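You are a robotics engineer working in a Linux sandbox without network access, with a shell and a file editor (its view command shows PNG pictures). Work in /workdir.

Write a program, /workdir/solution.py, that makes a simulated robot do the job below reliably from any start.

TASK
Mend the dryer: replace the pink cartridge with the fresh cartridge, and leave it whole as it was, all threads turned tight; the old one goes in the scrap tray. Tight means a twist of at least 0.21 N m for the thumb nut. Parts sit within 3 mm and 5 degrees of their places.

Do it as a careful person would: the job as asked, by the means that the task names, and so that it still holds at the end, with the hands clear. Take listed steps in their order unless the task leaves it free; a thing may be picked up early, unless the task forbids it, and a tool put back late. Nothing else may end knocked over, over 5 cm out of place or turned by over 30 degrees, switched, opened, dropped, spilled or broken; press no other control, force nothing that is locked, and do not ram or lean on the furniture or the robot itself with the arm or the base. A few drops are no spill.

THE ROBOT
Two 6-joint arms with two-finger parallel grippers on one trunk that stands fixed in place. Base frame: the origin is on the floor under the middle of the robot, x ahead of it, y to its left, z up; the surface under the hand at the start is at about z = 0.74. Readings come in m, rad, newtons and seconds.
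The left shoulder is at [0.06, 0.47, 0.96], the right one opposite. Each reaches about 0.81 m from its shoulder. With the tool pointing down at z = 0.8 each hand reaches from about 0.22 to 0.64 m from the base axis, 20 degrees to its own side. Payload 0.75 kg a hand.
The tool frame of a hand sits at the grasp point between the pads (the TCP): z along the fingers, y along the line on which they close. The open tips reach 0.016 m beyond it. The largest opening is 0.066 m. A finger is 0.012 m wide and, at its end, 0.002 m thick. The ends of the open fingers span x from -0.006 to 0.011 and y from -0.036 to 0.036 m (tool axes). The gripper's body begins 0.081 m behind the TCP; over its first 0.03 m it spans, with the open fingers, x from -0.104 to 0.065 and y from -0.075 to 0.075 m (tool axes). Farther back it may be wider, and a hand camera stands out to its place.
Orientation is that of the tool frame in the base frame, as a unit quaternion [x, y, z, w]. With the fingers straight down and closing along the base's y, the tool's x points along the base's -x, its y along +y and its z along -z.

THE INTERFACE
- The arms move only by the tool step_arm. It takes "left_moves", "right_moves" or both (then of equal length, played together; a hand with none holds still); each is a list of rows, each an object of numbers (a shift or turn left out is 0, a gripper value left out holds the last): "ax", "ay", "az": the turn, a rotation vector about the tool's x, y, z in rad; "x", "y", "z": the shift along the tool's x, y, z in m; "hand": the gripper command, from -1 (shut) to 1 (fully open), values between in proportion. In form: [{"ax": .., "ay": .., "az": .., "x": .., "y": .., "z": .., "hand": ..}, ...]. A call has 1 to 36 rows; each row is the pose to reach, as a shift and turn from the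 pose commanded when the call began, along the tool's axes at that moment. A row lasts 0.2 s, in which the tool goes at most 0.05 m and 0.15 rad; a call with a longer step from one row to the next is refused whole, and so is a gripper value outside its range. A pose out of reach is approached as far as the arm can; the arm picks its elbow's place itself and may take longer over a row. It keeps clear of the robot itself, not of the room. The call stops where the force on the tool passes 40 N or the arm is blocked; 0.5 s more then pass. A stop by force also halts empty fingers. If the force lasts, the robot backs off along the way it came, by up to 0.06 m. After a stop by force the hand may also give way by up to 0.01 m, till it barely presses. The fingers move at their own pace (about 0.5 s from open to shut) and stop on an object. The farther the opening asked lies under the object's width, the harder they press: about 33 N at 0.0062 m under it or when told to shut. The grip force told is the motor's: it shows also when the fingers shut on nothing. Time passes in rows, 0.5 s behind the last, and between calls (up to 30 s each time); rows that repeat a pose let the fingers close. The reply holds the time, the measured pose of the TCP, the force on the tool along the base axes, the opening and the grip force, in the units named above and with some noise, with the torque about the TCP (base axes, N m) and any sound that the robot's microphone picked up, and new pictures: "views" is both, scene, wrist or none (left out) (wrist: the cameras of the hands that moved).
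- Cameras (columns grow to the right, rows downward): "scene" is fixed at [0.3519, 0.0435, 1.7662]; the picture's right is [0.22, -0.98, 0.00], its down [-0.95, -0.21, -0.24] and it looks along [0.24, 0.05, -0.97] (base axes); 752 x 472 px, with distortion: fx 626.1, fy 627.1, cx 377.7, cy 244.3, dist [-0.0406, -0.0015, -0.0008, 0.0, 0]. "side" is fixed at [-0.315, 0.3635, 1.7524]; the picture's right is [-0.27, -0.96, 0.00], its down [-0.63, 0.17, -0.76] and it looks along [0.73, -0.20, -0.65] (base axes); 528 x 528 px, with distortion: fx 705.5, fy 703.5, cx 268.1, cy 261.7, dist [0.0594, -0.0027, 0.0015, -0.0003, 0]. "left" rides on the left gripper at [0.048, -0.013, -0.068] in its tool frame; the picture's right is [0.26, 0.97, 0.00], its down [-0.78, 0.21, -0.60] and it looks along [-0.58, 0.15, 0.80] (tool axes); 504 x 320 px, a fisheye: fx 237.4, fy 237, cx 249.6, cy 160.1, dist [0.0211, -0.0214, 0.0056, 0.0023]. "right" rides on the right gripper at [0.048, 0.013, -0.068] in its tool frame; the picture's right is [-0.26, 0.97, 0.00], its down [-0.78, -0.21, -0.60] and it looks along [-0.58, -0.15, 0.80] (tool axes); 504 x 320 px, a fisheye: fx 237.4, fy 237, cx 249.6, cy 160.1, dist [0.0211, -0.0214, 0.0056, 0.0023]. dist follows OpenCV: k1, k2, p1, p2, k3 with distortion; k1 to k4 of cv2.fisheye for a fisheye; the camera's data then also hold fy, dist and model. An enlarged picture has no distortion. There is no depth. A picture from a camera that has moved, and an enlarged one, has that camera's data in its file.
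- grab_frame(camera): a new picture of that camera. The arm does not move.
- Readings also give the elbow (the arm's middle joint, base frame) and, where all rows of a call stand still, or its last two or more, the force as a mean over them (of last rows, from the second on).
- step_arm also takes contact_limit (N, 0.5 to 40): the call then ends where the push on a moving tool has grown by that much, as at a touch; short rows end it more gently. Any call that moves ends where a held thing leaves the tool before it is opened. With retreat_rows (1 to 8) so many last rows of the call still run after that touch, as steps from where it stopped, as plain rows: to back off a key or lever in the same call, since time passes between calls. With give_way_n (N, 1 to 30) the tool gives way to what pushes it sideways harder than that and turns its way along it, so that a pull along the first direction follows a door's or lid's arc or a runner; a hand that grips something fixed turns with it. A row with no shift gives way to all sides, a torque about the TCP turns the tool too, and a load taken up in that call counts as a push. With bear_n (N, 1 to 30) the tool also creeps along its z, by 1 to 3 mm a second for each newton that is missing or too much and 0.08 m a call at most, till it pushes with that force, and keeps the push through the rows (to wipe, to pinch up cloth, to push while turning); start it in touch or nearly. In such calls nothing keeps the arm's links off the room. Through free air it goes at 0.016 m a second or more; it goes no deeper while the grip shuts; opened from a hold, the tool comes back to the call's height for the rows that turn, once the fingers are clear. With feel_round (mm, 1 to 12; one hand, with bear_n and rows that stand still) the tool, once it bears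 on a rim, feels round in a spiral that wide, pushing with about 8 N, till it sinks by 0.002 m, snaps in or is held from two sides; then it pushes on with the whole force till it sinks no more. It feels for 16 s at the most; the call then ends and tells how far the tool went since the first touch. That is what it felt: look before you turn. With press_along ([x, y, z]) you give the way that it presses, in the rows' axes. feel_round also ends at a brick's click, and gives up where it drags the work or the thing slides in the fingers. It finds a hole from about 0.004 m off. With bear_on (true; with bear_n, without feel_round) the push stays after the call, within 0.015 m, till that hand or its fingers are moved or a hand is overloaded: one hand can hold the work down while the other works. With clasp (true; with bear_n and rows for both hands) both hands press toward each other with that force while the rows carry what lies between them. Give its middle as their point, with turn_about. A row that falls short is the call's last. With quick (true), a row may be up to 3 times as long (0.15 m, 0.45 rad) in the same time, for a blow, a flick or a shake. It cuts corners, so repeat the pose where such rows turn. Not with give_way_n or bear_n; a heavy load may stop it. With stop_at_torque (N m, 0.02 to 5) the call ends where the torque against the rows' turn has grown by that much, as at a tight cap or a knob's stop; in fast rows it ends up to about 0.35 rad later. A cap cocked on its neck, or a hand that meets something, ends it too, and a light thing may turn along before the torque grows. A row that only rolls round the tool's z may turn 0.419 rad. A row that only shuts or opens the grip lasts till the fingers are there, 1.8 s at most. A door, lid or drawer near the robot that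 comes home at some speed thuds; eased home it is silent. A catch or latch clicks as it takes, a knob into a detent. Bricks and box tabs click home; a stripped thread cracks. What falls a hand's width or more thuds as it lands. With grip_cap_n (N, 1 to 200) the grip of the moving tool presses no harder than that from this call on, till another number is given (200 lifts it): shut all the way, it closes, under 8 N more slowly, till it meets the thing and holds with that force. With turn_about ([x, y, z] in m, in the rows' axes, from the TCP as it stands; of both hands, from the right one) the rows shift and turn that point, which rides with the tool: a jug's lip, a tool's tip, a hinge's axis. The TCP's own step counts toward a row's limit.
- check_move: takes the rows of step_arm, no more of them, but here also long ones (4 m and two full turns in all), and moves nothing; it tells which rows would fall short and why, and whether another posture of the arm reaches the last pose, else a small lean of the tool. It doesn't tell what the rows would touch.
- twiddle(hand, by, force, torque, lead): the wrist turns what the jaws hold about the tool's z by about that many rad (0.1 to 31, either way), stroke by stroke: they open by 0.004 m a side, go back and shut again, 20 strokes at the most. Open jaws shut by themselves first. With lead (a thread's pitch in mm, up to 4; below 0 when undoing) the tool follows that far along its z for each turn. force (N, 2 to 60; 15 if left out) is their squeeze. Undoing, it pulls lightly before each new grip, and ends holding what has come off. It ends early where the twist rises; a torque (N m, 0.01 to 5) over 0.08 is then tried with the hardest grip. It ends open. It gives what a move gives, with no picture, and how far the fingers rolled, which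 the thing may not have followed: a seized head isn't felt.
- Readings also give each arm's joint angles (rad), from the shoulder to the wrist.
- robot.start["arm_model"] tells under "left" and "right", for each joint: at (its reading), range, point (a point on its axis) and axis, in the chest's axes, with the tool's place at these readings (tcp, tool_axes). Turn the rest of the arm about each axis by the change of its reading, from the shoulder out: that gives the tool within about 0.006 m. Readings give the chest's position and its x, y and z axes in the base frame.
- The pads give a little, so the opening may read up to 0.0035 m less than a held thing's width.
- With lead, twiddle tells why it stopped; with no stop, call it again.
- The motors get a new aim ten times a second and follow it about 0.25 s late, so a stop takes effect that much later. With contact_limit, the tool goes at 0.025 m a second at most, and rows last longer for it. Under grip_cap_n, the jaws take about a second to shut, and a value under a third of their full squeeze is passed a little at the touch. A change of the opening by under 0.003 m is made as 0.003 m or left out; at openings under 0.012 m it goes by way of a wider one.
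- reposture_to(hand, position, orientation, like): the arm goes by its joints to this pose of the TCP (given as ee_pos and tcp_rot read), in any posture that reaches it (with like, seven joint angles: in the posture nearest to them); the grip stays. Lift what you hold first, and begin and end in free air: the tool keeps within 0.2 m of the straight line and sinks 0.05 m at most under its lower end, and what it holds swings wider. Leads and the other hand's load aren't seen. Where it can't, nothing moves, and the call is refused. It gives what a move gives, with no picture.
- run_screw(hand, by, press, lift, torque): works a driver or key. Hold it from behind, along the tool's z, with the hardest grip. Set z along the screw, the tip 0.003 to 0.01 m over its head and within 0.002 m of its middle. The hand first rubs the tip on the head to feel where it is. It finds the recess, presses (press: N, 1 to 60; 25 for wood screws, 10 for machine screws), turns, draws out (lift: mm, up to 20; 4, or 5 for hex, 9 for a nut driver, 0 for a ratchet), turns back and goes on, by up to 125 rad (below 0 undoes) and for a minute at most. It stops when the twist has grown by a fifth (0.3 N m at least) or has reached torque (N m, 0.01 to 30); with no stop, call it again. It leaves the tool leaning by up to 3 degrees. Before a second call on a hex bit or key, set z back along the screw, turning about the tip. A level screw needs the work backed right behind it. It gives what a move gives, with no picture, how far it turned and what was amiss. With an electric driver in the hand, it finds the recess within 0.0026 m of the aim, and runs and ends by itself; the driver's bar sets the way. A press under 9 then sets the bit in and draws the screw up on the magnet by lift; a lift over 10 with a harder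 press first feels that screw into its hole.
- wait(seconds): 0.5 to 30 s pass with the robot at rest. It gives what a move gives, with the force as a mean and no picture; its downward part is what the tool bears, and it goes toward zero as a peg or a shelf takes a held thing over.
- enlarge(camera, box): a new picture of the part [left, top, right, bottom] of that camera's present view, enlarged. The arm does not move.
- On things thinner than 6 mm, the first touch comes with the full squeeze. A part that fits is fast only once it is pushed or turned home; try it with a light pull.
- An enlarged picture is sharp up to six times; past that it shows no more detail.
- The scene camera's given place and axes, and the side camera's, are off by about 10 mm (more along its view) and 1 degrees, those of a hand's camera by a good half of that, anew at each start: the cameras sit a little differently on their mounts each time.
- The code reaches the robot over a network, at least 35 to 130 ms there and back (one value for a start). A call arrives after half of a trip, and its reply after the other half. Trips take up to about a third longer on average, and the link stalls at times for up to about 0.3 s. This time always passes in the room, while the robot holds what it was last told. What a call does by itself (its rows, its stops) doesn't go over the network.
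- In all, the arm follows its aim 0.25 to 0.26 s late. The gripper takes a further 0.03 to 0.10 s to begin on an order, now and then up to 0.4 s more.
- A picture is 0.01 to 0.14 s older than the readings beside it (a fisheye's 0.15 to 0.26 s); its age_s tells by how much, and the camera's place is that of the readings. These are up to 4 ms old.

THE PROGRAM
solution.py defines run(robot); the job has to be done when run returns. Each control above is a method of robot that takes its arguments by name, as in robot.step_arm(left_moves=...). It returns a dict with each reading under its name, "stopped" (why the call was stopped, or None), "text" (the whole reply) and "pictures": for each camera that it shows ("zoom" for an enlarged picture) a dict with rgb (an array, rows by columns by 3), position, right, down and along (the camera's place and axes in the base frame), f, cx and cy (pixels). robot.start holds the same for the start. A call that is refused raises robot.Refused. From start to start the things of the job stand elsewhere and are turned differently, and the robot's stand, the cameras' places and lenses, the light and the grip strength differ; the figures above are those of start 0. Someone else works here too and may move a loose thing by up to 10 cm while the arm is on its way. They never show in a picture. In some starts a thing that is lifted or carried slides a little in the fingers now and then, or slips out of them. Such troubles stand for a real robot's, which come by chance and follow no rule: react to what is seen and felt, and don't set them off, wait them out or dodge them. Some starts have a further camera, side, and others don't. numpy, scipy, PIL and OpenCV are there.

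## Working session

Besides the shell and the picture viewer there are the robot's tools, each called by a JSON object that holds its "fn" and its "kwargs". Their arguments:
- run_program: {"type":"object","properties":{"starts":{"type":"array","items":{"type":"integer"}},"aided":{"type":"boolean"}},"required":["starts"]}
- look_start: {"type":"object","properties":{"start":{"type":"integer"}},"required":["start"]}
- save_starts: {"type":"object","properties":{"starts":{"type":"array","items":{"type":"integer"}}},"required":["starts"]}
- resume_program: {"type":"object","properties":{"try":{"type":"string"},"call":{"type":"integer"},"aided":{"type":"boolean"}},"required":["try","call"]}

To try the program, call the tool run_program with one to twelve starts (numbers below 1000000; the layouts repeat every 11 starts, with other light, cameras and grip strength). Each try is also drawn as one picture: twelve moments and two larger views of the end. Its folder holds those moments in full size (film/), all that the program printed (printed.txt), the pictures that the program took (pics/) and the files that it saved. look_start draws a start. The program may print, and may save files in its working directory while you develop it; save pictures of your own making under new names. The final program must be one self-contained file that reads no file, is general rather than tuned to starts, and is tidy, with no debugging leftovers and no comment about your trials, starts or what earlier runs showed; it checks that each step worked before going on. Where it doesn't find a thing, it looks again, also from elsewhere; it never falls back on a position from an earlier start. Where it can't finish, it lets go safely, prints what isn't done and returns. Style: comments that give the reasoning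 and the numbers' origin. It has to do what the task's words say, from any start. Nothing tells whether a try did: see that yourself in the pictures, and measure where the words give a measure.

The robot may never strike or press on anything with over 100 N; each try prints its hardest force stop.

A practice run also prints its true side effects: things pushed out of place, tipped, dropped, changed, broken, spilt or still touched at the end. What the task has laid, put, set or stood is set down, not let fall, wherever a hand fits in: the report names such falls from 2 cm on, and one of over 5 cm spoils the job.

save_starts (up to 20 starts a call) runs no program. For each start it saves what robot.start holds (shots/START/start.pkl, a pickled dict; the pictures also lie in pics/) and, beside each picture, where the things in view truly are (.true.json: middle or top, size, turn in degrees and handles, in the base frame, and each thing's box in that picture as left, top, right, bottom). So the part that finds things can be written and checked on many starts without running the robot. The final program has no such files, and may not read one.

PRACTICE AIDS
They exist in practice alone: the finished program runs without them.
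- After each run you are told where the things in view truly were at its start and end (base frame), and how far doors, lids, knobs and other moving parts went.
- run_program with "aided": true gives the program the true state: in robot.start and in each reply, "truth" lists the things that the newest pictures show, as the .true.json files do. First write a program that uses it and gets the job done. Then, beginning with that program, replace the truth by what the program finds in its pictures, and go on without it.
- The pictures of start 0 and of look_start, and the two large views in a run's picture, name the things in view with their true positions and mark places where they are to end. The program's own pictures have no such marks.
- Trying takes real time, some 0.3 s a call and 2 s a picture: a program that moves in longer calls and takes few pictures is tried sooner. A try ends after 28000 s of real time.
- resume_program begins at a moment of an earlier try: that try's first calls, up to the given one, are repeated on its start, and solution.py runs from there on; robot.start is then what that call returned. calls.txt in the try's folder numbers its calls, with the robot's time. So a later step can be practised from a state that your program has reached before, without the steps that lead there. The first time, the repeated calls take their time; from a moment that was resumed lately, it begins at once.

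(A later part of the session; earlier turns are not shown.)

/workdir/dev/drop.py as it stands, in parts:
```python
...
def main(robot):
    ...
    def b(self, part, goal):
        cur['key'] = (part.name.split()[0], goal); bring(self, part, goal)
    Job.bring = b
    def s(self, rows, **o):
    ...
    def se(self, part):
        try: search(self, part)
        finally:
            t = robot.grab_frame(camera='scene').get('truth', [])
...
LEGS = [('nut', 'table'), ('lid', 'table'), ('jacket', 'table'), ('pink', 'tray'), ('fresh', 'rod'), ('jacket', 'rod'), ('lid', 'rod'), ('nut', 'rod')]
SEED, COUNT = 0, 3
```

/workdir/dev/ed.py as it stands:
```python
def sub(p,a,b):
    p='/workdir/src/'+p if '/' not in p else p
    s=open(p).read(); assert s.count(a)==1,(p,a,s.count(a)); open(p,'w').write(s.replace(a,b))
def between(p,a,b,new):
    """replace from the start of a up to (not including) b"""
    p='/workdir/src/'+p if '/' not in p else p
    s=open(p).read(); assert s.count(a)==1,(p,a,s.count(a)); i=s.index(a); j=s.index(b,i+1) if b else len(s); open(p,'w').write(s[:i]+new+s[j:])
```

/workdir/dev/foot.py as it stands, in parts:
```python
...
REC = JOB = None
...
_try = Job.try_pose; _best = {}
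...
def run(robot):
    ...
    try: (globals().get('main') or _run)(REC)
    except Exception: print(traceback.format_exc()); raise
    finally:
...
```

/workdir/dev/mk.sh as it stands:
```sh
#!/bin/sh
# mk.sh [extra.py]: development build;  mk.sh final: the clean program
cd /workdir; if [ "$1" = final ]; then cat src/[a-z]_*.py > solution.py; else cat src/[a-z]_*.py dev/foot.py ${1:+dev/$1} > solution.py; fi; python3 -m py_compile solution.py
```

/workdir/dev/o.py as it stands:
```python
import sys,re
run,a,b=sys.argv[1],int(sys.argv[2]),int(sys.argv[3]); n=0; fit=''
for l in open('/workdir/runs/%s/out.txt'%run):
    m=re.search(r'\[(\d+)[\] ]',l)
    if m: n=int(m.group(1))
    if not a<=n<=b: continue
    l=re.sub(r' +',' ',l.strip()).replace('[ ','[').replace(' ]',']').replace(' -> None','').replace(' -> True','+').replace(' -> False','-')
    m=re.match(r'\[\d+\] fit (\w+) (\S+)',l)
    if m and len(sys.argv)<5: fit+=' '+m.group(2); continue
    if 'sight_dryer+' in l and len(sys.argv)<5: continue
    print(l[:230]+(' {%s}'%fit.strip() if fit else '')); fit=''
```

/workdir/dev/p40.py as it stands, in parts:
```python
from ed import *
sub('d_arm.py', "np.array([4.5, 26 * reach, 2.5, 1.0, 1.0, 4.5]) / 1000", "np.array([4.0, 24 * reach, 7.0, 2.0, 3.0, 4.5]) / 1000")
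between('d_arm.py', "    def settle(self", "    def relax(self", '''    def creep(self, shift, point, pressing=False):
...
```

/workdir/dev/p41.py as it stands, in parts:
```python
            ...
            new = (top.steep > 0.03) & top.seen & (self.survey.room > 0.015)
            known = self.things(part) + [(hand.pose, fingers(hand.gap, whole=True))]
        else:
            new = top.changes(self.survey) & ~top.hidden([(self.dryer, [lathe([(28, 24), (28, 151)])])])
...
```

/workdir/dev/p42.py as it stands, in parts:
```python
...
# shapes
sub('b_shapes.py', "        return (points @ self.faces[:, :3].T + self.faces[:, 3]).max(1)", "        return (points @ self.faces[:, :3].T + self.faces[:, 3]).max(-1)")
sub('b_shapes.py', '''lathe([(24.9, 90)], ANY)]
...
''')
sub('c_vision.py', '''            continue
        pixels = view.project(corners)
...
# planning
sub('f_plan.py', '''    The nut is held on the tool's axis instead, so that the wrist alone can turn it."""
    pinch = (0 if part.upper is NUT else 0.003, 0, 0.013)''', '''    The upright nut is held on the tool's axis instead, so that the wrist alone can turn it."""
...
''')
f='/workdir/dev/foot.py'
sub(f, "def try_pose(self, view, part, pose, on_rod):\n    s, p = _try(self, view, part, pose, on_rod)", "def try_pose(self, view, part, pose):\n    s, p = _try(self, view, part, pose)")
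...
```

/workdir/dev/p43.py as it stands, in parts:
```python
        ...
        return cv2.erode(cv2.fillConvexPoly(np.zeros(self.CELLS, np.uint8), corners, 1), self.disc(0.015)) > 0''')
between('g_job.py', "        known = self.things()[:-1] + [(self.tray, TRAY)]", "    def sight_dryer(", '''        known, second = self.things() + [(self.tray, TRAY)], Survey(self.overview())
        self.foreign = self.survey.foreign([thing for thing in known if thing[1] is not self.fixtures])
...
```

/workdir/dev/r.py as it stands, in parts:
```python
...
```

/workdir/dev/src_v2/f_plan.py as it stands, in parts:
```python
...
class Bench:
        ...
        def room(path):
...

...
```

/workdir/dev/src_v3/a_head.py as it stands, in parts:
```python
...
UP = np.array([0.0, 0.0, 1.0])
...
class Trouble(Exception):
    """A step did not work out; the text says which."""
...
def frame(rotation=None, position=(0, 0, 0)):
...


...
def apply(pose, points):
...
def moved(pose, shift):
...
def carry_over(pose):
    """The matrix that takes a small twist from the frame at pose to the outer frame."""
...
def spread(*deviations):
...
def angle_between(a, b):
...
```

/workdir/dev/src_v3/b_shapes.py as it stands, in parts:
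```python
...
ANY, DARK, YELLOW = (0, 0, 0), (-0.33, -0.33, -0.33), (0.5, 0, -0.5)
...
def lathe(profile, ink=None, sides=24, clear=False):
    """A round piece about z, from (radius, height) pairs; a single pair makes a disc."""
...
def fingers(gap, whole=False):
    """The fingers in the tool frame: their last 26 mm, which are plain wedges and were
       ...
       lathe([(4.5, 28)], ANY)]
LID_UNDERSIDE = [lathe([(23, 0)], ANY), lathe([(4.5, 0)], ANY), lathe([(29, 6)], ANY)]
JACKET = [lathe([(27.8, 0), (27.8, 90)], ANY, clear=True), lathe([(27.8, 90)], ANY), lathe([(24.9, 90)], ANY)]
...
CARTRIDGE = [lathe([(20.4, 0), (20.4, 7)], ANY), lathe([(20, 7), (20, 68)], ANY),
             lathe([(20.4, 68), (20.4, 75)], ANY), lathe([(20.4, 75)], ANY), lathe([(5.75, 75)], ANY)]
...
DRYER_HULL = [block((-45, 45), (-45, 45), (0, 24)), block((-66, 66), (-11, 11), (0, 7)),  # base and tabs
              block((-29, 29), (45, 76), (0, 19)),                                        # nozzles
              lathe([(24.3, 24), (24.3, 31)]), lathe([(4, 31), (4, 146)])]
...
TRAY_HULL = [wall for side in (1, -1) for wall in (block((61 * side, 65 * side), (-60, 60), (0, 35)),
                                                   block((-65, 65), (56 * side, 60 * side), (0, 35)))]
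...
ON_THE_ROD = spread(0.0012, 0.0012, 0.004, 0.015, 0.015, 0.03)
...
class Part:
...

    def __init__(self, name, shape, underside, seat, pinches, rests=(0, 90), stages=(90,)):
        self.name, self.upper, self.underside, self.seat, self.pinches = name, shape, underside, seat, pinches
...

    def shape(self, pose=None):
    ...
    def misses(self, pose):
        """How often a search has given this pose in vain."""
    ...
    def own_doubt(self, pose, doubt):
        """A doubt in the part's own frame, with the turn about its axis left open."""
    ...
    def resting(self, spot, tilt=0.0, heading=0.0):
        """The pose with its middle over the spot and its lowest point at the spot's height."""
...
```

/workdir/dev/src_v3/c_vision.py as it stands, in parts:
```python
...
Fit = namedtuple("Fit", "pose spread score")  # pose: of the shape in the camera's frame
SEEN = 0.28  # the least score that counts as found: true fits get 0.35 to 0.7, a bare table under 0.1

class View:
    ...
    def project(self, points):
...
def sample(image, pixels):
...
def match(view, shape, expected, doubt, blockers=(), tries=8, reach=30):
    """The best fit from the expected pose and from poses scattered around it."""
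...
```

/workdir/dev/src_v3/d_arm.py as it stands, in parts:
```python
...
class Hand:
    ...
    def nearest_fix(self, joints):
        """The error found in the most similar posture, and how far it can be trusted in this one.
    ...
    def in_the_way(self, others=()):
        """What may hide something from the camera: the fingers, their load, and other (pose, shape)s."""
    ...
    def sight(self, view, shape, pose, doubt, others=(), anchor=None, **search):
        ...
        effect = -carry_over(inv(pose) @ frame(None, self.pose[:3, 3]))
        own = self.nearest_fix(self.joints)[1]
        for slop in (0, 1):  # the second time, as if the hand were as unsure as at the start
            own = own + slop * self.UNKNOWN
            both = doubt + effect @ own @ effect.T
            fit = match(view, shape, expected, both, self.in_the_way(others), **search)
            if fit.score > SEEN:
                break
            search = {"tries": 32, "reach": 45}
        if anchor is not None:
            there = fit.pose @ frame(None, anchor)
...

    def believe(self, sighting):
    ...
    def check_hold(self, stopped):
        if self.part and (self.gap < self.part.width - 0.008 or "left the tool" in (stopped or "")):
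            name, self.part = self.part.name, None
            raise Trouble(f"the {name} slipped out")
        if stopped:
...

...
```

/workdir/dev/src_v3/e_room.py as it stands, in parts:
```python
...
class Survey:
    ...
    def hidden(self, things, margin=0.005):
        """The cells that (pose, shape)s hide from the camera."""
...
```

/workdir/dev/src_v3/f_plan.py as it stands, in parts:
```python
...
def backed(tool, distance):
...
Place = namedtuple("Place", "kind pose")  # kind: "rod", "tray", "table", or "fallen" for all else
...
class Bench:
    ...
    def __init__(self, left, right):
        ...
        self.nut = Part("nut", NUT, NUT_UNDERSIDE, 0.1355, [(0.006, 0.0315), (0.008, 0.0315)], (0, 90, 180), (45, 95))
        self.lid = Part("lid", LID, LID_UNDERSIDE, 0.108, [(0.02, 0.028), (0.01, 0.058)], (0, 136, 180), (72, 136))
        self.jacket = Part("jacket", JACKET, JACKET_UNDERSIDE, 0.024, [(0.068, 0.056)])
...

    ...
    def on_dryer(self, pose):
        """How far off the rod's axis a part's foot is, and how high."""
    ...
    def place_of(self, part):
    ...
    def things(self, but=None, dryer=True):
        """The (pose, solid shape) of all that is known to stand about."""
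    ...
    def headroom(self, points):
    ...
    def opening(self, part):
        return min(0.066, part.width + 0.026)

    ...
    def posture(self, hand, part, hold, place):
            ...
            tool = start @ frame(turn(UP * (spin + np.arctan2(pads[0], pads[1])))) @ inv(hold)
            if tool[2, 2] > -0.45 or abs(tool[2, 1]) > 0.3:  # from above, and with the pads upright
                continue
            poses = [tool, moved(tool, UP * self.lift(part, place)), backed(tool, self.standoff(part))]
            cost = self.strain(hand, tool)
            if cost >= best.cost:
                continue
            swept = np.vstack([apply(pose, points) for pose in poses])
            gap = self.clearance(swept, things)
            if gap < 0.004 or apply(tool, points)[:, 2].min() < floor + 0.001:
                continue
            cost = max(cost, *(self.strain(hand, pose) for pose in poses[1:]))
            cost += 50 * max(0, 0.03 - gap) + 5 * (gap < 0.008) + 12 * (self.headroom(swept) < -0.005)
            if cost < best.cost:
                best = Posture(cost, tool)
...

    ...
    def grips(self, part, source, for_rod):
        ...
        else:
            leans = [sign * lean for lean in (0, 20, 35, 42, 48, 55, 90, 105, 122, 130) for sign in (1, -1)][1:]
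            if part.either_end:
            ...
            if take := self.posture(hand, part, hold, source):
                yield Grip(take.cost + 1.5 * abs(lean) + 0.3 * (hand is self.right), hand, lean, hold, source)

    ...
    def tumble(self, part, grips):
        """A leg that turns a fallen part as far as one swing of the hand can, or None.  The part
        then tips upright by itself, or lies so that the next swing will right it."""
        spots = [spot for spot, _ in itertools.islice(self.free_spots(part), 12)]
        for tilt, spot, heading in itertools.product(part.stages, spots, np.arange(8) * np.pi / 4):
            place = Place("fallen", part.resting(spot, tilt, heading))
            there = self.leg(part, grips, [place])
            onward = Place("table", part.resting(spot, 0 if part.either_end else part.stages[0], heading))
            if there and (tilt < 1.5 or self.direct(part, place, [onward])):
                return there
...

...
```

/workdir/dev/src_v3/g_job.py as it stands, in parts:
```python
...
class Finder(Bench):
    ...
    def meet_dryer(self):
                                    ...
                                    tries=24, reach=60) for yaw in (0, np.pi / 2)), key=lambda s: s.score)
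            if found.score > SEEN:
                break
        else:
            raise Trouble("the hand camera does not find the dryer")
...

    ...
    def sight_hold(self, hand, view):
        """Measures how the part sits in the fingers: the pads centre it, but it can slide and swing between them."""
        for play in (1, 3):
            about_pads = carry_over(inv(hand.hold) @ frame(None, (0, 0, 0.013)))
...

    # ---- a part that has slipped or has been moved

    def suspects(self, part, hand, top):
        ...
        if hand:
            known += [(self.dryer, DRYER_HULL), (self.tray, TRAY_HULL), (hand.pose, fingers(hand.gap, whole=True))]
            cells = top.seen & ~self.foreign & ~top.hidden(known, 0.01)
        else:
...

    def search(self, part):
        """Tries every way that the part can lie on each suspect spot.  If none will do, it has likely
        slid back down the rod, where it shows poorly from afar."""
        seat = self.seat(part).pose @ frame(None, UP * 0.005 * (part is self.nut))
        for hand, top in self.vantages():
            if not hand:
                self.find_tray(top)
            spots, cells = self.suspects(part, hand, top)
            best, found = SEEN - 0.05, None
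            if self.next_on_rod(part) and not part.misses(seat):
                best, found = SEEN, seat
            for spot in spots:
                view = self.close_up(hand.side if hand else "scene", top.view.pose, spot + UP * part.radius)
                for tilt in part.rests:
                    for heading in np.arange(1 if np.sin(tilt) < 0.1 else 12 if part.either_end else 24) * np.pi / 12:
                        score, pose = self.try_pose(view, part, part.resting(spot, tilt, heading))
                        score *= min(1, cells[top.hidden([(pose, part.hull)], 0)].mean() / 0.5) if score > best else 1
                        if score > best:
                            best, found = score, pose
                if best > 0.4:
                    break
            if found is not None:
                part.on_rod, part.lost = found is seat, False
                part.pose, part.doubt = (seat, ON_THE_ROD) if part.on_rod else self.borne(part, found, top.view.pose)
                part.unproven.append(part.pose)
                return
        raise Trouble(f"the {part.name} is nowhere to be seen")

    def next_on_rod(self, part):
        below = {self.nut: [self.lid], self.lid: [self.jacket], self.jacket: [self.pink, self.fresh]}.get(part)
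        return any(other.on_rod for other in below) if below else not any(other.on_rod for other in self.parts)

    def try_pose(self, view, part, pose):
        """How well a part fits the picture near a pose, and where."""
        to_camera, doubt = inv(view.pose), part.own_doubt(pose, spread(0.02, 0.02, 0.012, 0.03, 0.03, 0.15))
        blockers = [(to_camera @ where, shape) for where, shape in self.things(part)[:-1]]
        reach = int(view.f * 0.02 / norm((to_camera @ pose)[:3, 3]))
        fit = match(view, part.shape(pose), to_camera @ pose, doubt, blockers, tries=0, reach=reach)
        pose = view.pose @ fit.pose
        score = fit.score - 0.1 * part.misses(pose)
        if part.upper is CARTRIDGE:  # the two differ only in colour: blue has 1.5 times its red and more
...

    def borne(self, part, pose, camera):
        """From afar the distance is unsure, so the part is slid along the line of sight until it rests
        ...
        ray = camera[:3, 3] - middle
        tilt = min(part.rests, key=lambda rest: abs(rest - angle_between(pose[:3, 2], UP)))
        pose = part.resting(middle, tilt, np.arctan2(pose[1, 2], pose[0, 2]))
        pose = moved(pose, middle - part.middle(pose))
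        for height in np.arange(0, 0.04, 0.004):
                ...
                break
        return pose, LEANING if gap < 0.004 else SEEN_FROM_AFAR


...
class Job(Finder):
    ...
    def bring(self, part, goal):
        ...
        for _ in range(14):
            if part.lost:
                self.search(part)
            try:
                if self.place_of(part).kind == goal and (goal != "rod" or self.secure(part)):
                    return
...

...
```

View /workdir/pics/m.png

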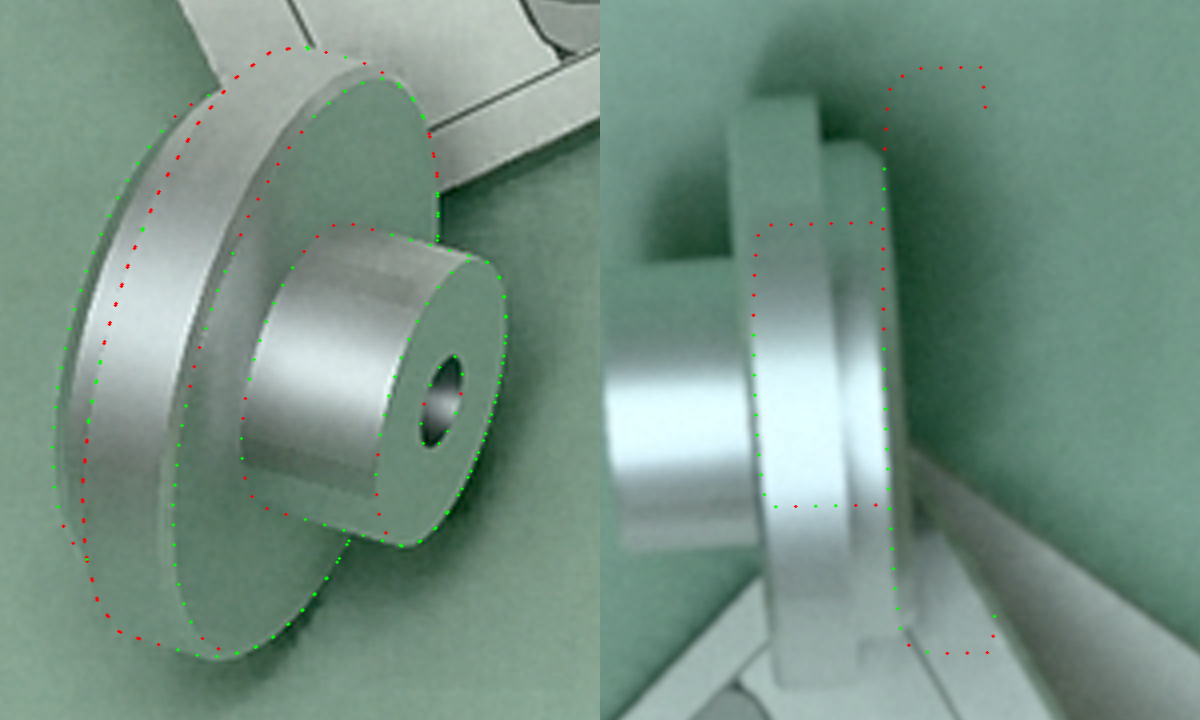

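```bash
cd /workdir/dev && cat > p48.py <<'E'
from ed import *
sub('b_shapes.py','LID_UNDERSIDE = [lathe([(23, 0)], ANY), lathe([(4.5, 0)], ANY), lathe([(29, 6)], ANY)]',
 'LID_UNDERSIDE = [lathe([(23, 0), (24.5, 2), (24.5, 6)], ANY), lathe([(23, 0)], ANY), lathe([(4.5, 0)], ANY),\n                 lathe([(29, 6)], ANY)]')
sub('c_vision.py','SEEN = 0.28  # the least score that counts as found: true fits get 0.35 to 0.7, a bare table under 0.1',
 '# Scores: a bare table gets 0.1, a shiny or clear part in poor light 0.25, and most things 0.4 to 0.7.\nSEEN, CLEAR, SURE = 0.2, 0.3, 0.4')
sub('d_arm.py','''        own = self.nearest_fix(self.joints)[1]
        for slop in (0, 1):  # the second time, as if the hand were as unsure as at the start
            own = own + slop * self.UNKNOWN
            both = doubt + effect @ own @ effect.T
            fit = match(view, shape, expected, both, self.in_the_way(others), **search)
            if fit.score > SEEN:
                break
            search = {"tries": 32, "reach": 45}
''','''        own = self.nearest_fix(self.joints)[1]
        fit = match(view, shape, expected, doubt + effect @ own @ effect.T, self.in_the_way(others), **search)
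        if fit.score < CLEAR:  # once more, as if the hand were as unsure as at the start
            unsure = own + self.UNKNOWN
            wider = match(view, shape, expected, doubt + effect @ unsure @ effect.T, self.in_the_way(others), 32, 45)
            if wider.score > fit.score + 0.05:
                fit, own = wider, unsure
        both = doubt + effect @ own @ effect.T
''')
sub('d_arm.py','''            name, self.part = self.part.name, None
            raise Trouble(f"the {name} slipped out")''','''            part, self.part = self.part, None
            part.pose = self.pose @ self.hold
            raise Trouble(f"the {part.name} slipped out")''')
sub('f_plan.py','(0, 136, 180), (72, 136))','(0, 90, 136, 180), (72, 136))')
sub('f_plan.py','''        return min(0.066, part.width + 0.026)''','''        """Wide, so that the camera sees the part; less so round a fallen one, which may lie against something."""
        return min(0.066, part.width + (0.026 if part.pose[2, 2] > 0.99 else 0.014))''')
sub('f_plan.py','''            if tool[2, 2] > -0.45 or abs(tool[2, 1]) > 0.3:  # from above, and with the pads upright
                continue
            poses = [tool, moved(tool, UP * self.lift(part, place)), backed(tool, self.standoff(part))]
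            cost = self.strain(hand, tool)
            if cost >= best.cost:
                continue
''','''            slant = angle_between(tool[:3, 2], -UP)
            cost = 0.75 * slant + 4 * max(0, slant - 0.8) + 2 * abs(tool[2, 1])  # best from above, pads upright
            if slant > 1.1 or cost >= best.cost or cost + self.strain(hand, tool) >= best.cost:
                continue
            poses = [tool, moved(tool, UP * self.lift(part, place)), backed(tool, self.standoff(part))]
''')
sub('f_plan.py','''            if gap < 0.004 or apply(tool, points)[:, 2].min() < floor + 0.001:
                continue
            cost = max(cost, *(self.strain(hand, pose) for pose in poses[1:]))
            cost += 50 * max(0, 0.03 - gap) + 5 * (gap < 0.008) + 12 * (self.headroom(swept) < -0.005)
''','''            if gap < 0 or apply(tool, points)[:, 2].min() < floor + 0.001:
                continue
            cost += max(self.strain(hand, pose) for pose in poses)
            cost += 50 * max(0, 0.03 - gap) + 1000 * max(0, 0.009 - gap) + 12 * (self.headroom(swept) < -0.005)
''')
sub('f_plan.py','''(0, 20, 35, 42, 48, 55, 90, 105, 122, 130) for sign in (1, -1)][1:]''','''(0, 20, 35, 42, 48, 55, 70, 90, 105, 122, 130, 150, 180)
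                     for sign in (1, -1)][1:-1]''')
sub('f_plan.py','take.cost + 1.5 * abs(lean) + 0.3','take.cost + 0.3')
sub('f_plan.py','''        """A leg that turns a fallen part as far as one swing of the hand can, or None.  The part
        then tips upright by itself, or lies so that the next swing will right it."""
        spots = [spot for spot, _ in itertools.islice(self.free_spots(part), 12)]
        for tilt, spot, heading in itertools.product(part.stages, spots, np.arange(8) * np.pi / 4):
''','''        """A leg that turns a fallen part as far as one swing of the hand can, or None.  The part then
        tips upright by itself, or lies so that the next swing will right it; at worst it only gets more room."""
        spots = [spot for spot, _ in itertools.islice(self.free_spots(part), 12)]
        now = angle_between(part.pose[:3, 2], UP)
        tilts = [np.pi / 2] if part.either_end else [stage for stage in part.stages if stage < now - 0.2] + [now]
        for tilt, spot, heading in itertools.product(tilts, spots, np.arange(8) * np.pi / 4):
''')
sub('f_plan.py','''            onward = Place("table", part.resting(spot, 0 if part.either_end else part.stages[0], heading))
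''','''            onward = Place("table", part.resting(spot, max([0] + [s for s in part.stages if s < tilt - 0.2]), heading))
''')
sub('b_shapes.py','rests=(0, 90), stages=(90,))','rests=(0, 90), stages=())')
sub('g_job.py','''            if found.score > SEEN:
                break
        else:''','''            if found.score > CLEAR:
                break
        else:''')
sub('g_job.py','''        if found.score > SEEN:
            hand.believe(found)
        return found.score > SEEN''','''        if found.score > CLEAR:
            hand.believe(found)
        return found.score > CLEAR''')
between('g_job.py','        for play in (1, 3):','    # ---- a part that has slipped','''        about_pads, best = carry_over(inv(hand.hold) @ frame(None, (0, 0, 0.013))), None
        for play in (1, 3):
            doubt = spread(0.002 * play, 0.0007, 0.003 * play, 0.015, 0.06 * play, 0.01)
            doubt = about_pads @ doubt @ about_pads.T + spread(0, 0, 0, 0, 0, 0.4)
            fit = match(view, hand.part.shape(), inv(hand.eye) @ hand.hold, doubt, hand.in_the_way()[:1],
                        tries=16 * play)
            if not best or fit.score > best.score + 0.02:
                best = fit
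            if best.score > SURE:
                break
        if best.score > SEEN:
            hand.hold = hand.eye @ best.pose
        return best.score > SEEN

''')
sub('g_job.py','''            known += [(self.dryer, DRYER_HULL), (self.tray, TRAY_HULL), (hand.pose, fingers(hand.gap, whole=True))]
''','''            known = self.things(part) + [(hand.pose, fingers(hand.gap, whole=True))]
''')
between('g_job.py','    def search(self, part):','    def next_on_rod','''    def search(self, part):
        """Finds a part anew, and tells whether that is beyond doubt.  If it is nowhere else, it
        has likely slid back down the rod, where it shows poorly from afar."""
        seat = self.seat(part).pose @ frame(None, UP * 0.005 * (part is self.nut))
        for hand, top in self.vantages():
            if not hand:
                self.find_tray(top)
            score, pose = self.scan(part, hand, top)
            if self.next_on_rod(part) and not part.misses(seat) and score < (
                    SURE if self.on_dryer(part.pose)[0] < 0.015 else CLEAR if hand else SEEN):
                part.pose, part.doubt, part.on_rod = seat, ON_THE_ROD, True
            elif score > SEEN:
                part.pose, part.doubt = self.borne(part, pose, top.view.pose)
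            else:
                continue
            part.lost = False
            part.unproven.append(part.pose)
            return score > SURE
        raise Trouble(f"the {part.name} is nowhere to be seen")

    def scan(self, part, hand, top):
        """The best (score, pose) on the suspect spots: first for each way in which the part can rest
        on a table, then, on the likeliest two, for any tilt, since it may lean on something."""
        spots, cells = self.suspects(part, hand, top)
        views, best = {}, (0.0, None)
        any_tilt = np.radians(np.arange(22.5, 90 if part.either_end else 180, 22.5))
        for index, leaning in [(i, False) for i in range(len(spots))] + [(i, True) for i in range(len(spots[:2]))]:
            if index not in views:
                views[index] = self.close_up(hand.side if hand else "scene", top.view.pose, spots[index] + UP * part.radius)
            for tilt in any_tilt if leaning else part.rests:
                count = 1 if np.sin(tilt) < 0.1 else 12 if part.either_end and not leaning else 24
                for heading in np.arange(count) * np.pi / 12:
                    score, pose = self.try_pose(views[index], part, part.resting(spots[index], tilt, heading), leaning)
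                    if score > best[0]:  # it has to cover cells that may show it, too
                        score *= min(1, cells[top.hidden([(pose, part.hull)], 0)].mean() / 0.5)
                        best = max(best, (score, pose), key=lambda option: option[0])
            if best[0] > SURE:
                break
        return best

''')
between('g_job.py','    def try_pose(self','    def borne','''    def try_pose(self, view, part, pose, leaning):
        """How well a part fits the picture near a pose, and where.  A leaning pose has to fit a little better."""
        to_camera, tip = inv(view.pose), 0.15 if leaning else 0.03
        doubt = part.own_doubt(pose, spread(0.02, 0.02, 0.015, tip, tip, 0.15))
        blockers = [(to_camera @ where, shape) for where, shape in self.things(part)[:-1]]
        reach = int(view.f * 0.02 / norm((to_camera @ pose)[:3, 3]))
        fit = match(view, part.shape(pose), to_camera @ pose, doubt, blockers, tries=0, reach=reach)
        pose = view.pose @ fit.pose
        score = fit.score - 0.1 * part.misses(pose) - 0.05 * leaning

        def blueness(points):
            red, _, blue = sample(view.rgb, view.project(apply(fit.pose, points[None])))[0].T
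            return (blue + 5) / (red + 5)

        if part.upper is CARTRIDGE:  # the two differ only in colour: blue has 1.5 times its red and more
            score *= (np.percentile(blueness(np.linspace(0.01, 0.07, 20)[:, None] * UP), 80) > 1.4) == (part is self.fresh)
        if part is self.nut and abs(pose[2, 2]) > 0.8:  # its two sides differ only in the brass collar
            ring = lathe([(5.7, 0 if pose[2, 2] < 0 else 16)]).points
            score *= 1 if (np.median(blueness(ring)) < 0.7) == (pose[2, 2] < 0) else 0.6
        return score, pose

''')
sub('g_job.py','''        tilt = min(part.rests, key=lambda rest: abs(rest - angle_between(pose[:3, 2], UP)))
        pose = part.resting(middle, tilt, np.arctan2(pose[1, 2], pose[0, 2]))
''','''        tilt = angle_between(pose[:3, 2], UP)
        rest = min(part.rests, key=lambda rest: abs(rest - tilt))
        leaning = abs(rest - tilt) > 0.12
        pose = part.resting(middle, tilt if leaning else rest, np.arctan2(pose[1, 2], pose[0, 2]))
''')
sub('g_job.py','LEANING if gap < 0.004 else','LEANING if leaning or gap < 0.004 else')
sub('g_job.py','''            if part.lost:
                self.search(part)
            try:
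                if self.place_of(part).kind == goal and (goal != "rod" or self.secure(part)):''','''            sure = not part.lost or self.search(part) or goal == "tray"  # what is in doubt is put in place anew
            try:
                if sure and self.place_of(part).kind == goal and (goal != "rod" or self.secure(part)):''')
sub('/workdir/dev/foot.py','''def try_pose(self, view, part, pose):
    s, p = _try(self, view, part, pose)
    if s > _best.get(REC.n, (-9,))[0]:
        _best[REC.n] = (s, p, view, part)''','''def try_pose(self, view, part, pose, leaning):
    s, p = _try(self, view, part, pose, leaning); n = view.__dict__.setdefault('n', REC.n)
    if s > _best.get(n, (-9,))[0]:
        _best[n] = (s, p, view, part)''')
E
python3 p48.py && OMP_NUM_THREADS=1 python3 st.py 0 1 2 5 > o1.txt & cd /workdir/dev; sleep 2; OMP_NUM_THREADS=1 python3 st.py 3 4 6 7 8 9 10 > o2.txt; wait; cat o1.txt o2.txt
```

```text
0 nut l0 c1.3 table[52 38]; 1s lid l0 c1.7 table[42 18]; 3s jac l5 c1.9 table[40 32]; 4s pin l5 c4.0 table[42  4]; r25 c2.0 tray[61 -7]; 9s fre l45 c4.3 table[46  6]; l5 c0.2 rod; 7s
1 nut l0 c1.6 table[42 34]; 2s lid l0 c2.2 table[36 22]; 2s jac l5 c2.8 table[36 46]; 6s pin l0 c0.1 tray[46  6]; 1s fre l25 c5.5 table[34 -6]; l5 c0.2 rod; 16s
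2 nut l0 c1.5 table[40 24]; 2s lid l0 c1.4 table[50 38]; 3s jac l5 c2.0 table[42 10]; 4s pin l10 c3.7 table[40 -4]; r15 c1.3 tray[ 59 -13]; 15s fre l45 c4.7 table[36 38]; l5 c0.2 rod; 7s
5 nut l0 c1.4 table[50 36]; 1s lid l5 c1.7 table[40 28]; 4s jac l5 c2.2 table[44 16]; 5s pin l10 c2.3 tray[48  1]; 1s fre l55 c7.3 table[38 42]; l5 c0.2 rod; 6s
3 nut l0 c1.6 table[60 28]; 1s lid l0 c2.2 table[36 44]; 2s jac l0 c2.3 table[54 16]; 1s pin l0 c0.1 tray[35  3]; 1s fre l0 c0.2 rod; 0s
4 nut l0 c1.5 table[38 42]; 2s lid l0 c2.1 table[36 24]; 3s jac l0 c2.3 table[38 56]; 1s pin l10 c2.1 tray[49  1]; 0s fre l0 c0.1 rod; 0s
6 nut l0 c1.2 table[36 24]; 1s lid l0 c1.5 table[36 38]; 2s jac l0 c2.2 table[36 10]; 1s pin l0 c3.8 table[48 14]; l25 c2.1 tray[50 -2]; 11s fre l10 c0.7 rod; 0s
7 nut l0 c1.3 table[50 44]; 2s lid l0 c1.7 table[38 38]; 3s jac l0 c1.8 table[36 24]; 2s pin l10 c1.5 tray[45 -1]; 1s fre l10 c0.4 rod; 1s
8 nut l0 c1.6 table[38 32]; 2s lid l0 c2.2 table[36 46]; 4s jac l0 c3.0 table[40 60]; 3s pin l0 c0.2 tray[40  6]; 1s fre l25 c3.7 table[52 14]; l0 c0.2 rod; 8s
9 nut l0 c1.5 table[44 44]; 2s lid l0 c1.9 table[36 24]; 4s jac l0 c1.9 table[34 36]; 3s pin l10 c1.5 tray[42 -1]; 1s fre l0 c0.1 rod; 0s
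10 nut l0 c1.3 table[46 40]; 1s lid l0 c1.6 table[38 30]; 4s jac l0 c2.3 table[36 48]; 2s pin l0 c0.1 tray[38  4]; 0s fre l15 c3.1 table[52 14]; l0 c0.1 rod; 5s
```

```bash
cd /workdir/dev && python3 - <<'E'
from ed import *
sub('/workdir/dev/drop.py',"bring(self, part, goal)\n","cur['n'] = 0; bring(self, part, goal)\n")
sub('/workdir/dev/drop.py',"        try: search(self, part)\n","        cur['n'] += 1\n        if cur['n'] > 5: raise Trouble('harness: too many searches')\n        try: return search(self, part)\n")
sub('/workdir/dev/drop.py',"SEED, COUNT = 0, 3","SEED, COUNT = 1, 5")
sub('/workdir/dev/r.py',"r'\\] search (rod|table|tray|fallen)|TRUE","r'\\] search ->|\\] search (rod|table|tray|fallen)|TRUE")
E
./mk.sh drop.py
```

```text
(no output)
```

{"fn": "run_program", "kwargs": {"starts": [3,7,9,10], "aided": true}}

```text
start 3: the program crashed; ended at 479 s after 210 calls; force stops 0; side effects: none; picture: runs/028_start3/film.png
truly, at the start (base frame, m): fresh cartridge middle [0.384, 0.252, 0.777], turned -173.0 degrees; clear jacket middle [0.45, 0.334, 0.809], turned -45.0 degrees; dryer lid middle [0.45, 0.334, 0.862], turned -45.0 degrees; thumb nut middle [0.45, 0.334, 0.884], turned -45.0 degrees; pink cartridge middle [0.45, 0.334, 0.808], turned -45.0 degrees; gel tray top [0.346, 0.027, 0.744], turned -31.0 degrees; leaflet middle [0.581, 0.511, 0.873], turned -30.0 degrees
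truly, at the end (base frame, m): fresh cartridge middle [0.384, 0.252, 0.777], turned -173.0 degrees; clear jacket middle [0.451, 0.334, 0.809], turned -44.0 degrees; dryer lid middle [0.327, 0.474, 0.754], turned 101.0 degrees; thumb nut middle [0.606, 0.285, 0.748], turned 11.0 degrees; pink cartridge middle [0.45, 0.334, 0.808], turned -45.0 degrees; gel tray top [0.346, 0.027, 0.744], turned -31.0 degrees; leaflet middle [0.583, 0.515, 0.873], turned -31.0 degrees; scrap tray middle [0.346, 0.027, 0.757], turned -31.0 degrees
Trying again: the nut slipped out
Trying again: the lid slipped out
Traceback (most recent call last):
TypeError: match() takes from 4 to 5 positional arguments but 7 were given

cpu 239

Traceback (most recent call last):
  File "solution.py", line 1835, in run
    try: (globals().get('main') or _run)(REC)
         ~~~~~~~~~~~~~~~~~~~~~~~~~~~~~~~^^^^^
  File "solution.py", line 1886, in main
    _run(robot)
    ~~~~^^^^^^^
  File "solution.py", line 1716, in run
    job.work()
    ~~~~~~~~^^
  File "solution.py", line 1703, in work
    self.bring(part, "table")
    ~~~~~~~~~~^^^^^^^^^^^^^^^
  File "solution.py", line 1863, in b
    cur['key'] = (part.name.split()[0], goal); cur['n'] = 0; bring(self, part, goal)
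                                                             ~~~~~^^^^^^^^^^^^^^^^^^
  File "solution.py", line 1833, in saving
    return bring(self, part, goal)
  File "solution.py", line 1792, in g
    t = time.process_time(); r = f(self, *a, **k)
                                 ~^^^^^^^^^^^^^^^
  File "solution.py", line 1689, in bring
    if self.pick(part, leg.grip):
       ~~~~~~~~~^^^^^^^^^^^^^^^^
  File "solution.py", line 1792, in g
    t = time.process_time(); r = f(self, *a, **k)
                                 ~^^^^^^^^^^^^^^^
  File "solution.py", line 1395, in pick
    hand, grasp = grip.hand, self.approach(part, grip)
                             ~~~~~~~~~~~~~^^^^^^^^^^^^
  File "solution.py", line 1387, in approach
    self.sight_part(hand, part)
    ~~~~~~~~~~~~~~~^^^^^^^^^^^^
  File "solution.py", line 1792, in g
    t = time.process_time(); r = f(self, *a, **k)
                                 ~^^^^^^^^^^^^^^^
  File "solution.py", line 1242, in sight_part
    found = hand.sight(view, part.shape(), part.pose, part.own_doubt(part.pose, part.doubt), others,
  File "solution.py", line 535, in sight
    wider = match(view, shape, expected, doubt + effect @ unsure @ effect.T, self.in_the_way(others), 32, 45)
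TypeError: match() takes from 4 to 5 positional arguments but 7 were given

start 7: the program crashed; ended at 233 s after 132 calls; force stops 0; side effects: none; picture: runs/028_start7/film.png
truly, at the start (base frame, m): fresh cartridge middle [0.597, 0.191, 0.777], turned -87.0 degrees; clear jacket middle [0.556, 0.299, 0.809], turned -45.0 degrees; dryer lid middle [0.556, 0.299, 0.862], turned -45.0 degrees; thumb nut middle [0.556, 0.299, 0.884], turned -45.0 degrees; pink cartridge middle [0.556, 0.299, 0.808], turned -45.0 degrees; gel tray top [0.467, -0.019, 0.744], turned -71.0 degrees; scrap tray middle [0.467, -0.019, 0.757], turned -71.0 degrees
truly, at the end (base frame, m): fresh cartridge middle [0.597, 0.191, 0.777], turned -87.0 degrees; clear jacket middle [0.556, 0.299, 0.809], turned -45.0 degrees; dryer lid middle [0.42, 0.367, 0.754], turned -30.0 degrees; thumb nut middle [0.5, 0.436, 0.748], turned 111.0 degrees; pink cartridge middle [0.556, 0.299, 0.808], turned -45.0 degrees; gel tray top [0.467, -0.019, 0.744], turned -71.0 degrees; leaflet middle [0.692, 0.495, 0.873], turned -56.0 degrees; scrap tray middle [0.467, -0.019, 0.757], turned -71.0 degrees
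Trying again: the lid slipped out
Traceback (most recent call last):
TypeError: match() takes from 4 to 5 positional arguments but 7 were given

cpu 45

Traceback (most recent call last):
  File "solution.py", line 1835, in run
    try: (globals().get('main') or _run)(REC)
         ~~~~~~~~~~~~~~~~~~~~~~~~~~~~~~~^^^^^
  File "solution.py", line 1886, in main
    _run(robot)
    ~~~~^^^^^^^
  File "solution.py", line 1716, in run
    job.work()
    ~~~~~~~~^^
  File "solution.py", line 1703, in work
    self.bring(part, "table")
    ~~~~~~~~~~^^^^^^^^^^^^^^^
  File "solution.py", line 1863, in b
    cur['key'] = (part.name.split()[0], goal); cur['n'] = 0; bring(self, part, goal)
                                                             ~~~~~^^^^^^^^^^^^^^^^^^
  File "solution.py", line 1833, in saving
    return bring(self, part, goal)
  File "solution.py", line 1792, in g
    t = time.process_time(); r = f(self, *a, **k)
                                 ~^^^^^^^^^^^^^^^
  File "solution.py", line 1689, in bring
    if self.pick(part, leg.grip):
       ~~~~~~~~~^^^^^^^^^^^^^^^^
  File "solution.py", line 1792, in g
    t = time.process_time(); r = f(self, *a, **k)
                                 ~^^^^^^^^^^^^^^^
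  File "solution.py", line 1395, in pick
    hand, grasp = grip.hand, self.approach(part, grip)
                             ~~~~~~~~~~~~~^^^^^^^^^^^^
  File "solution.py", line 1387, in approach
    self.sight_part(hand, part)
    ~~~~~~~~~~~~~~~^^^^^^^^^^^^
  File "solution.py", line 1792, in g
    t = time.process_time(); r = f(self, *a, **k)
                                 ~^^^^^^^^^^^^^^^
  File "solution.py", line 1242, in sight_part
    found = hand.sight(view, part.shape(), part.pose, part.own_doubt(part.pose, part.doubt), others,
  File "solution.py", line 535, in sight
    wider = match(view, shape, expected, doubt + effect @ unsure @ effect.T, self.in_the_way(others), 32, 45)
TypeError: match() takes from 4 to 5 positional arguments but 7 were given

start 9: the program crashed; ended at 236 s after 156 calls; force stops 0; side effects: none; picture: runs/028_start9/film.png
truly, at the start (base frame, m): fresh cartridge middle [0.525, 0.191, 0.777], turned 134.0 degrees; clear jacket middle [0.486, 0.299, 0.809], turned -45.0 degrees; dryer lid middle [0.486, 0.299, 0.862], turned -45.0 degrees; thumb nut middle [0.486, 0.299, 0.884], turned -45.0 degrees; pink cartridge middle [0.486, 0.299, 0.808], turned -45.0 degrees; gel tray top [0.437, -0.027, 0.744], turned -74.0 degrees; scrap tray middle [0.437, -0.027, 0.757], turned -74.0 degrees; leaflet middle [0.673, 0.457, 0.873], turned -41.0 degrees; safety goggles middle [0.38, 0.801, 0.777], turned -30.0 degrees
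truly, at the end (base frame, m): fresh cartridge middle [0.525, 0.191, 0.777], turned 134.0 degrees; clear jacket middle [0.486, 0.299, 0.809], turned -45.0 degrees; dryer lid middle [0.356, 0.238, 0.754], turned -72.0 degrees; thumb nut middle [0.441, 0.444, 0.748], turned 121.0 degrees; pink cartridge middle [0.486, 0.299, 0.808], turned -45.0 degrees; gel tray top [0.437, -0.027, 0.744], turned -74.0 degrees; leaflet middle [0.673, 0.457, 0.873], turned -41.0 degrees; scrap tray middle [0.437, -0.027, 0.757], turned -74.0 degrees
Traceback (most recent call last):
TypeError: match() takes from 4 to 5 positional arguments but 7 were given

cpu 30

Traceback (most recent call last):
  File "solution.py", line 1835, in run
    try: (globals().get('main') or _run)(REC)
         ~~~~~~~~~~~~~~~~~~~~~~~~~~~~~~~^^^^^
  File "solution.py", line 1886, in main
    _run(robot)
    ~~~~^^^^^^^
  File "solution.py", line 1716, in run
    job.work()
    ~~~~~~~~^^
  File "solution.py", line 1703, in work
    self.bring(part, "table")
    ~~~~~~~~~~^^^^^^^^^^^^^^^
  File "solution.py", line 1863, in b
    cur['key'] = (part.name.split()[0], goal); cur['n'] = 0; bring(self, part, goal)
                                                             ~~~~~^^^^^^^^^^^^^^^^^^
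  File "solution.py", line 1833, in saving
    return bring(self, part, goal)
  File "solution.py", line 1792, in g
    t = time.process_time(); r = f(self, *a, **k)
                                 ~^^^^^^^^^^^^^^^
  File "solution.py", line 1689, in bring
    if self.pick(part, leg.grip):
       ~~~~~~~~~^^^^^^^^^^^^^^^^
  File "solution.py", line 1792, in g
    t = time.process_time(); r = f(self, *a, **k)
                                 ~^^^^^^^^^^^^^^^
  File "solution.py", line 1395, in pick
    hand, grasp = grip.hand, self.approach(part, grip)
                             ~~~~~~~~~~~~~^^^^^^^^^^^^
  File "solution.py", line 1387, in approach
    self.sight_part(hand, part)
    ~~~~~~~~~~~~~~~^^^^^^^^^^^^
  File "solution.py", line 1792, in g
    t = time.process_time(); r = f(self, *a, **k)
                                 ~^^^^^^^^^^^^^^^
  File "solution.py", line 1242, in sight_part
    found = hand.sight(view, part.shape(), part.pose, part.own_doubt(part.pose, part.doubt), others,
  File "solution.py", line 535, in sight
    wider = match(view, shape, expected, doubt + effect @ unsure @ effect.T, self.in_the_way(others), 32, 45)
TypeError: match() takes from 4 to 5 positional arguments but 7 were given

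start 10: the program crashed; ended at 292 s after 182 calls; force stops 0; side effects: none; picture: runs/028_start10/film.png
truly, at the start (base frame, m): fresh cartridge middle [0.641, 0.179, 0.777], turned 68.0 degrees; clear jacket middle [0.521, 0.264, 0.809], turned -45.0 degrees; dryer lid middle [0.521, 0.264, 0.862], turned -45.0 degrees; thumb nut middle [0.521, 0.264, 0.884], turned -45.0 degrees; pink cartridge middle [0.521, 0.264, 0.808], turned -45.0 degrees; gel tray top [0.381, 0.04, 0.744], turned -20.0 degrees; scrap tray middle [0.381, 0.04, 0.757], turned -20.0 degrees; leaflet middle [0.653, 0.459, 0.873], turned -56.0 degrees; safety goggles middle [0.415, 0.766, 0.777], turned -30.0 degrees
truly, at the end (base frame, m): fresh cartridge middle [0.641, 0.179, 0.777], turned 68.0 degrees; clear jacket middle [0.521, 0.264, 0.809], turned -45.0 degrees; dryer lid middle [0.38, 0.28, 0.754], turned -105.0 degrees; thumb nut middle [0.462, 0.401, 0.748], turned 136.0 degrees; pink cartridge middle [0.521, 0.264, 0.808], turned -45.0 degrees; gel tray top [0.381, 0.04, 0.744], turned -20.0 degrees; leaflet middle [0.653, 0.459, 0.873], turned -56.0 degrees; scrap tray middle [0.381, 0.04, 0.757], turned -20.0 degrees
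Trying again: the lid slipped out
Traceback (most recent call last):
TypeError: match() takes from 4 to 5 positional arguments but 7 were given

cpu 54

Traceback (most recent call last):
  File "solution.py", line 1835, in run
    try: (globals().get('main') or _run)(REC)
         ~~~~~~~~~~~~~~~~~~~~~~~~~~~~~~~^^^^^
  File "solution.py", line 1886, in main
    _run(robot)
    ~~~~^^^^^^^
  File "solution.py", line 1716, in run
    job.work()
    ~~~~~~~~^^
  File "solution.py", line 1703, in work
    self.bring(part, "table")
    ~~~~~~~~~~^^^^^^^^^^^^^^^
  File "solution.py", line 1863, in b
    cur['key'] = (part.name.split()[0], goal); cur['n'] = 0; bring(self, part, goal)
                                                             ~~~~~^^^^^^^^^^^^^^^^^^
  File "solution.py", line 1833, in saving
    return bring(self, part, goal)
  File "solution.py", line 1792, in g
    t = time.process_time(); r = f(self, *a, **k)
                                 ~^^^^^^^^^^^^^^^
  File "solution.py", line 1689, in bring
    if self.pick(part, leg.grip):
       ~~~~~~~~~^^^^^^^^^^^^^^^^
  File "solution.py", line 1792, in g
    t = time.process_time(); r = f(self, *a, **k)
                                 ~^^^^^^^^^^^^^^^
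  File "solution.py", line 1395, in pick
    hand, grasp = grip.hand, self.approach(part, grip)
                             ~~~~~~~~~~~~~^^^^^^^^^^^^
  File "solution.py", line 1387, in approach
    self.sight_part(hand, part)
    ~~~~~~~~~~~~~~~^^^^^^^^^^^^
  File "solution.py", line 1792, in g
    t = time.process_time(); r = f(self, *a, **k)
                                 ~^^^^^^^^^^^^^^^
  File "solution.py", line 1242, in sight_part
    found = hand.sight(view, part.shape(), part.pose, part.own_doubt(part.pose, part.doubt), others,
  File "solution.py", line 535, in sight
    wider = match(view, shape, expected, doubt + effect @ unsure @ effect.T, self.in_the_way(others), 32, 45)
TypeError: match() takes from 4 to 5 positional arguments but 7 were given
```

```bash
cd /workdir/dev && python3 - <<'E'
from ed import *
sub('d_arm.py','''self.in_the_way(others), 32, 45)''','''self.in_the_way(others),
                          tries=32, reach=45)''')
sub('/workdir/dev/foot.py',"except Exception: print(traceback.format_exc()); raise","except Exception: print(traceback.format_exc()); print('CRASH')")
E
python3 r.py 028 | cut -c1-150; python3 o.py 028_start3 85 200 | cut -c1-170
```

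```text
== 028_start10
[125] DROP ('lid', 'table') foot [483 269 197] off rod 40
  [132] search -> True fallen [368 289 754] tilt 180 (8s) 0.63
  [133] TRUE [365 296 754] tilt 180 
  [133] plan -> Leg(10.65 left lean -122 fallen[380 286.7 765.7]) (4s) 
  [177] search -> True table [383 274 754] tilt 0 (7s) 0.56
  [178] TRUE [380 280 754] tilt 0 
TypeError: match() takes from 4 to 5 positional arguments but 7 were given
== 028_start3
[83] DROP ('nut', 'table') foot [602 278 26] off rod 164
  [91] search -> True table [600 284 748] tilt 0 (11s) 0.57
  [92] TRUE [606 285 748] tilt 0 
[109] DROP ('lid', 'table') foot [424 370 185] off rod 43
  [118] search -> False fallen [378 494 754] tilt 180 LEANING (74s) 0.40 0.31 0.17
  [119] TRUE [380 497 754] tilt 180 
  [119] plan -> Leg(3.33 left lean 150 fallen[360 430.3 769.9]) (11s) 
  [160] search -> False fallen [368 441 760] tilt 136 (74s) 0.39 0.32 0.17
  [161] TRUE [370 444 759] tilt 138 
  [161] plan -> Leg(4.58 left lean 130 fallen[320 466.7 765.7]) (5s) 
  [206] search -> True table [326 471 754] tilt 0 (17s) 0.46
  [207] TRUE [327 474 754] tilt 0 
TypeError: match() takes from 4 to 5 positional arguments but 7 were given
== 028_start7
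[119] DROP ('lid', 'table') foot [398 374 190] off rod 173
  [126] search -> True table [417 369 754] tilt 0 (9s) 0.46
  [127] TRUE [420 367 754] tilt 0 
TypeError: match() takes from 4 to 5 positional arguments but 7 were given
== 028_start9
TypeError: match() takes from 4 to 5 positional arguments but 7 were given
[85 t152] get_clear L nut
[87 t155] get_clear R nut
[87 t155] search nut
[91] spot nut 0.57 [615. 292. 720.] tilt 1
[91] search+ table [600. 284. 748.] tilt 0 (11s)
[92] TRUE [606. 285. 748.] tilt 0
[92 t172] bring lid table
[92] plan -> Leg(2.23 left lean 0 table[360. 440. 740.])
[92 t172] pick lid left lean 0
[96] sight_part lid [-0.1 0. 108.] tilt 0.0 err [-2.4 0.1 -1.6 1.3 0.5 1.9] {0.70 0.52}
[102] sight_part lid [-0.1 0. 108.] tilt 0.0 err [-2.4 -0.1 -1.4 1.3 0.5 1.8] {0.69 0.54}
[108] sight_hold+ pinch [3.2 0.1 14.] tilt [1.9 0.1] gap 25.5 {0.55}
[108 t198] set_down L table[360. 440. 740.]
[109] DROP ('lid', 'table') foot [424. 370. 185.] off rod 43
Trying again: the lid slipped out
[111 t204] get_clear L lid
[113 t207] get_clear R lid
[113 t207] search lid
[116] spot lid 0.40 [379. 495. 751.] tilt 179
[117] spot lid 0.31 [643. 322. 785.] tilt 121
[118] spot lid 0.17 [525. 440. 744.] tilt 136
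[118] search- fallen [378. 494. 754.] tilt 180 LEANING (74s)
[119] TRUE [380. 497. 754.] tilt 180
[119] plan -> Leg(3.33 left lean 150 fallen[360. 430.3 769.9]) (11s)
[119 t210] pick lid left lean 150
[125] sight_part lid [-72.1 161.3 27.2] tilt 178.0 err [-0.1 -1.2 -0.2 1.1 -0.2 1.4] {0.68}
[129] sight_part lid [-72.2 161.2 27.3] tilt 178.0 err [-0.2 0.3 -0.5 -0.5 -0.6 1.5] {0.62}
[134] sight_hold+ pinch [2.2 0.2 12.3] tilt [-28.8 -0.1] gap 55.5 {0.47}
[134 t303] set_down L fallen[360. 430.3 769.9]
[139] sight_hold+ pinch [2.2 0.1 12.4] tilt [-28.9 1.1] gap 55.5 {0.49}
[143] lower+ foot [-86.3 96.2 43.9] tilt [0.4 39.9] dz 2.1 lat 1.8
[151] lower- foot [-85.8 96.2 29.6] tilt [1.3 40.] dz 4.1 3.7 3.4 2.2 0.4 0.2 -0.0 0.4 lat 1.3 1.2 0.6 1.5 1.9 1.8 1.9 1.9
[154 t335] search lid
[158] spot lid 0.39 [371. 444. 752.] tilt 136
[159] spot lid 0.32 [639. 325. 784.] tilt 121
[160] spot lid 0.17 [529. 439. 770.] tilt 93
[160] search- fallen [368. 441. 760.] tilt 136 (74s)
[161] TRUE [370. 444. 759.] tilt 138
[161] plan -> Leg(4.58 left lean 130 fallen[320. 466.7 765.7]) (5s)
[161 t341] pick lid left lean 130
[164] sight_part lid [-76.6 100.9 29.9] tilt 136.2 err [-2.6 -1.6 -1.3 1.6 1.1 2.1] {0.35}
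[168] sight_part lid [-76.8 100.8 29.9] tilt 136.2 err [-1.7 -1.2 -1.2 0.9 0.7 1.8] {0.38}
[173] sight_hold+ pinch [2.4 0.1 12.8] tilt [-44.2 -0.5] gap 56.6 {0.42}
[173 t411] set_down L fallen[320. 466.7 765.7]
[177] sight_hold+ pinch [2.3 0.1 13.] tilt [-44.3 -0.4] gap 56.6 {0.48}
[180] lower+ foot [-125.9 131.6 40.2] tilt [0.1 54.6] dz lat
[199] lower- foot [-126.1 134. 2.5] tilt [1.2 53.9] dz 4.0 4.2 4.0 4.2 1.8 0.3 0.8 1.4 1.1 0.5 0.7 5.5 1.7 4.1 2.3 0.4 0.4 0.2 0.1 lat 2.1 2.3 1.0 0.7 1.1 1.8 2.3 2.1 2.3
```

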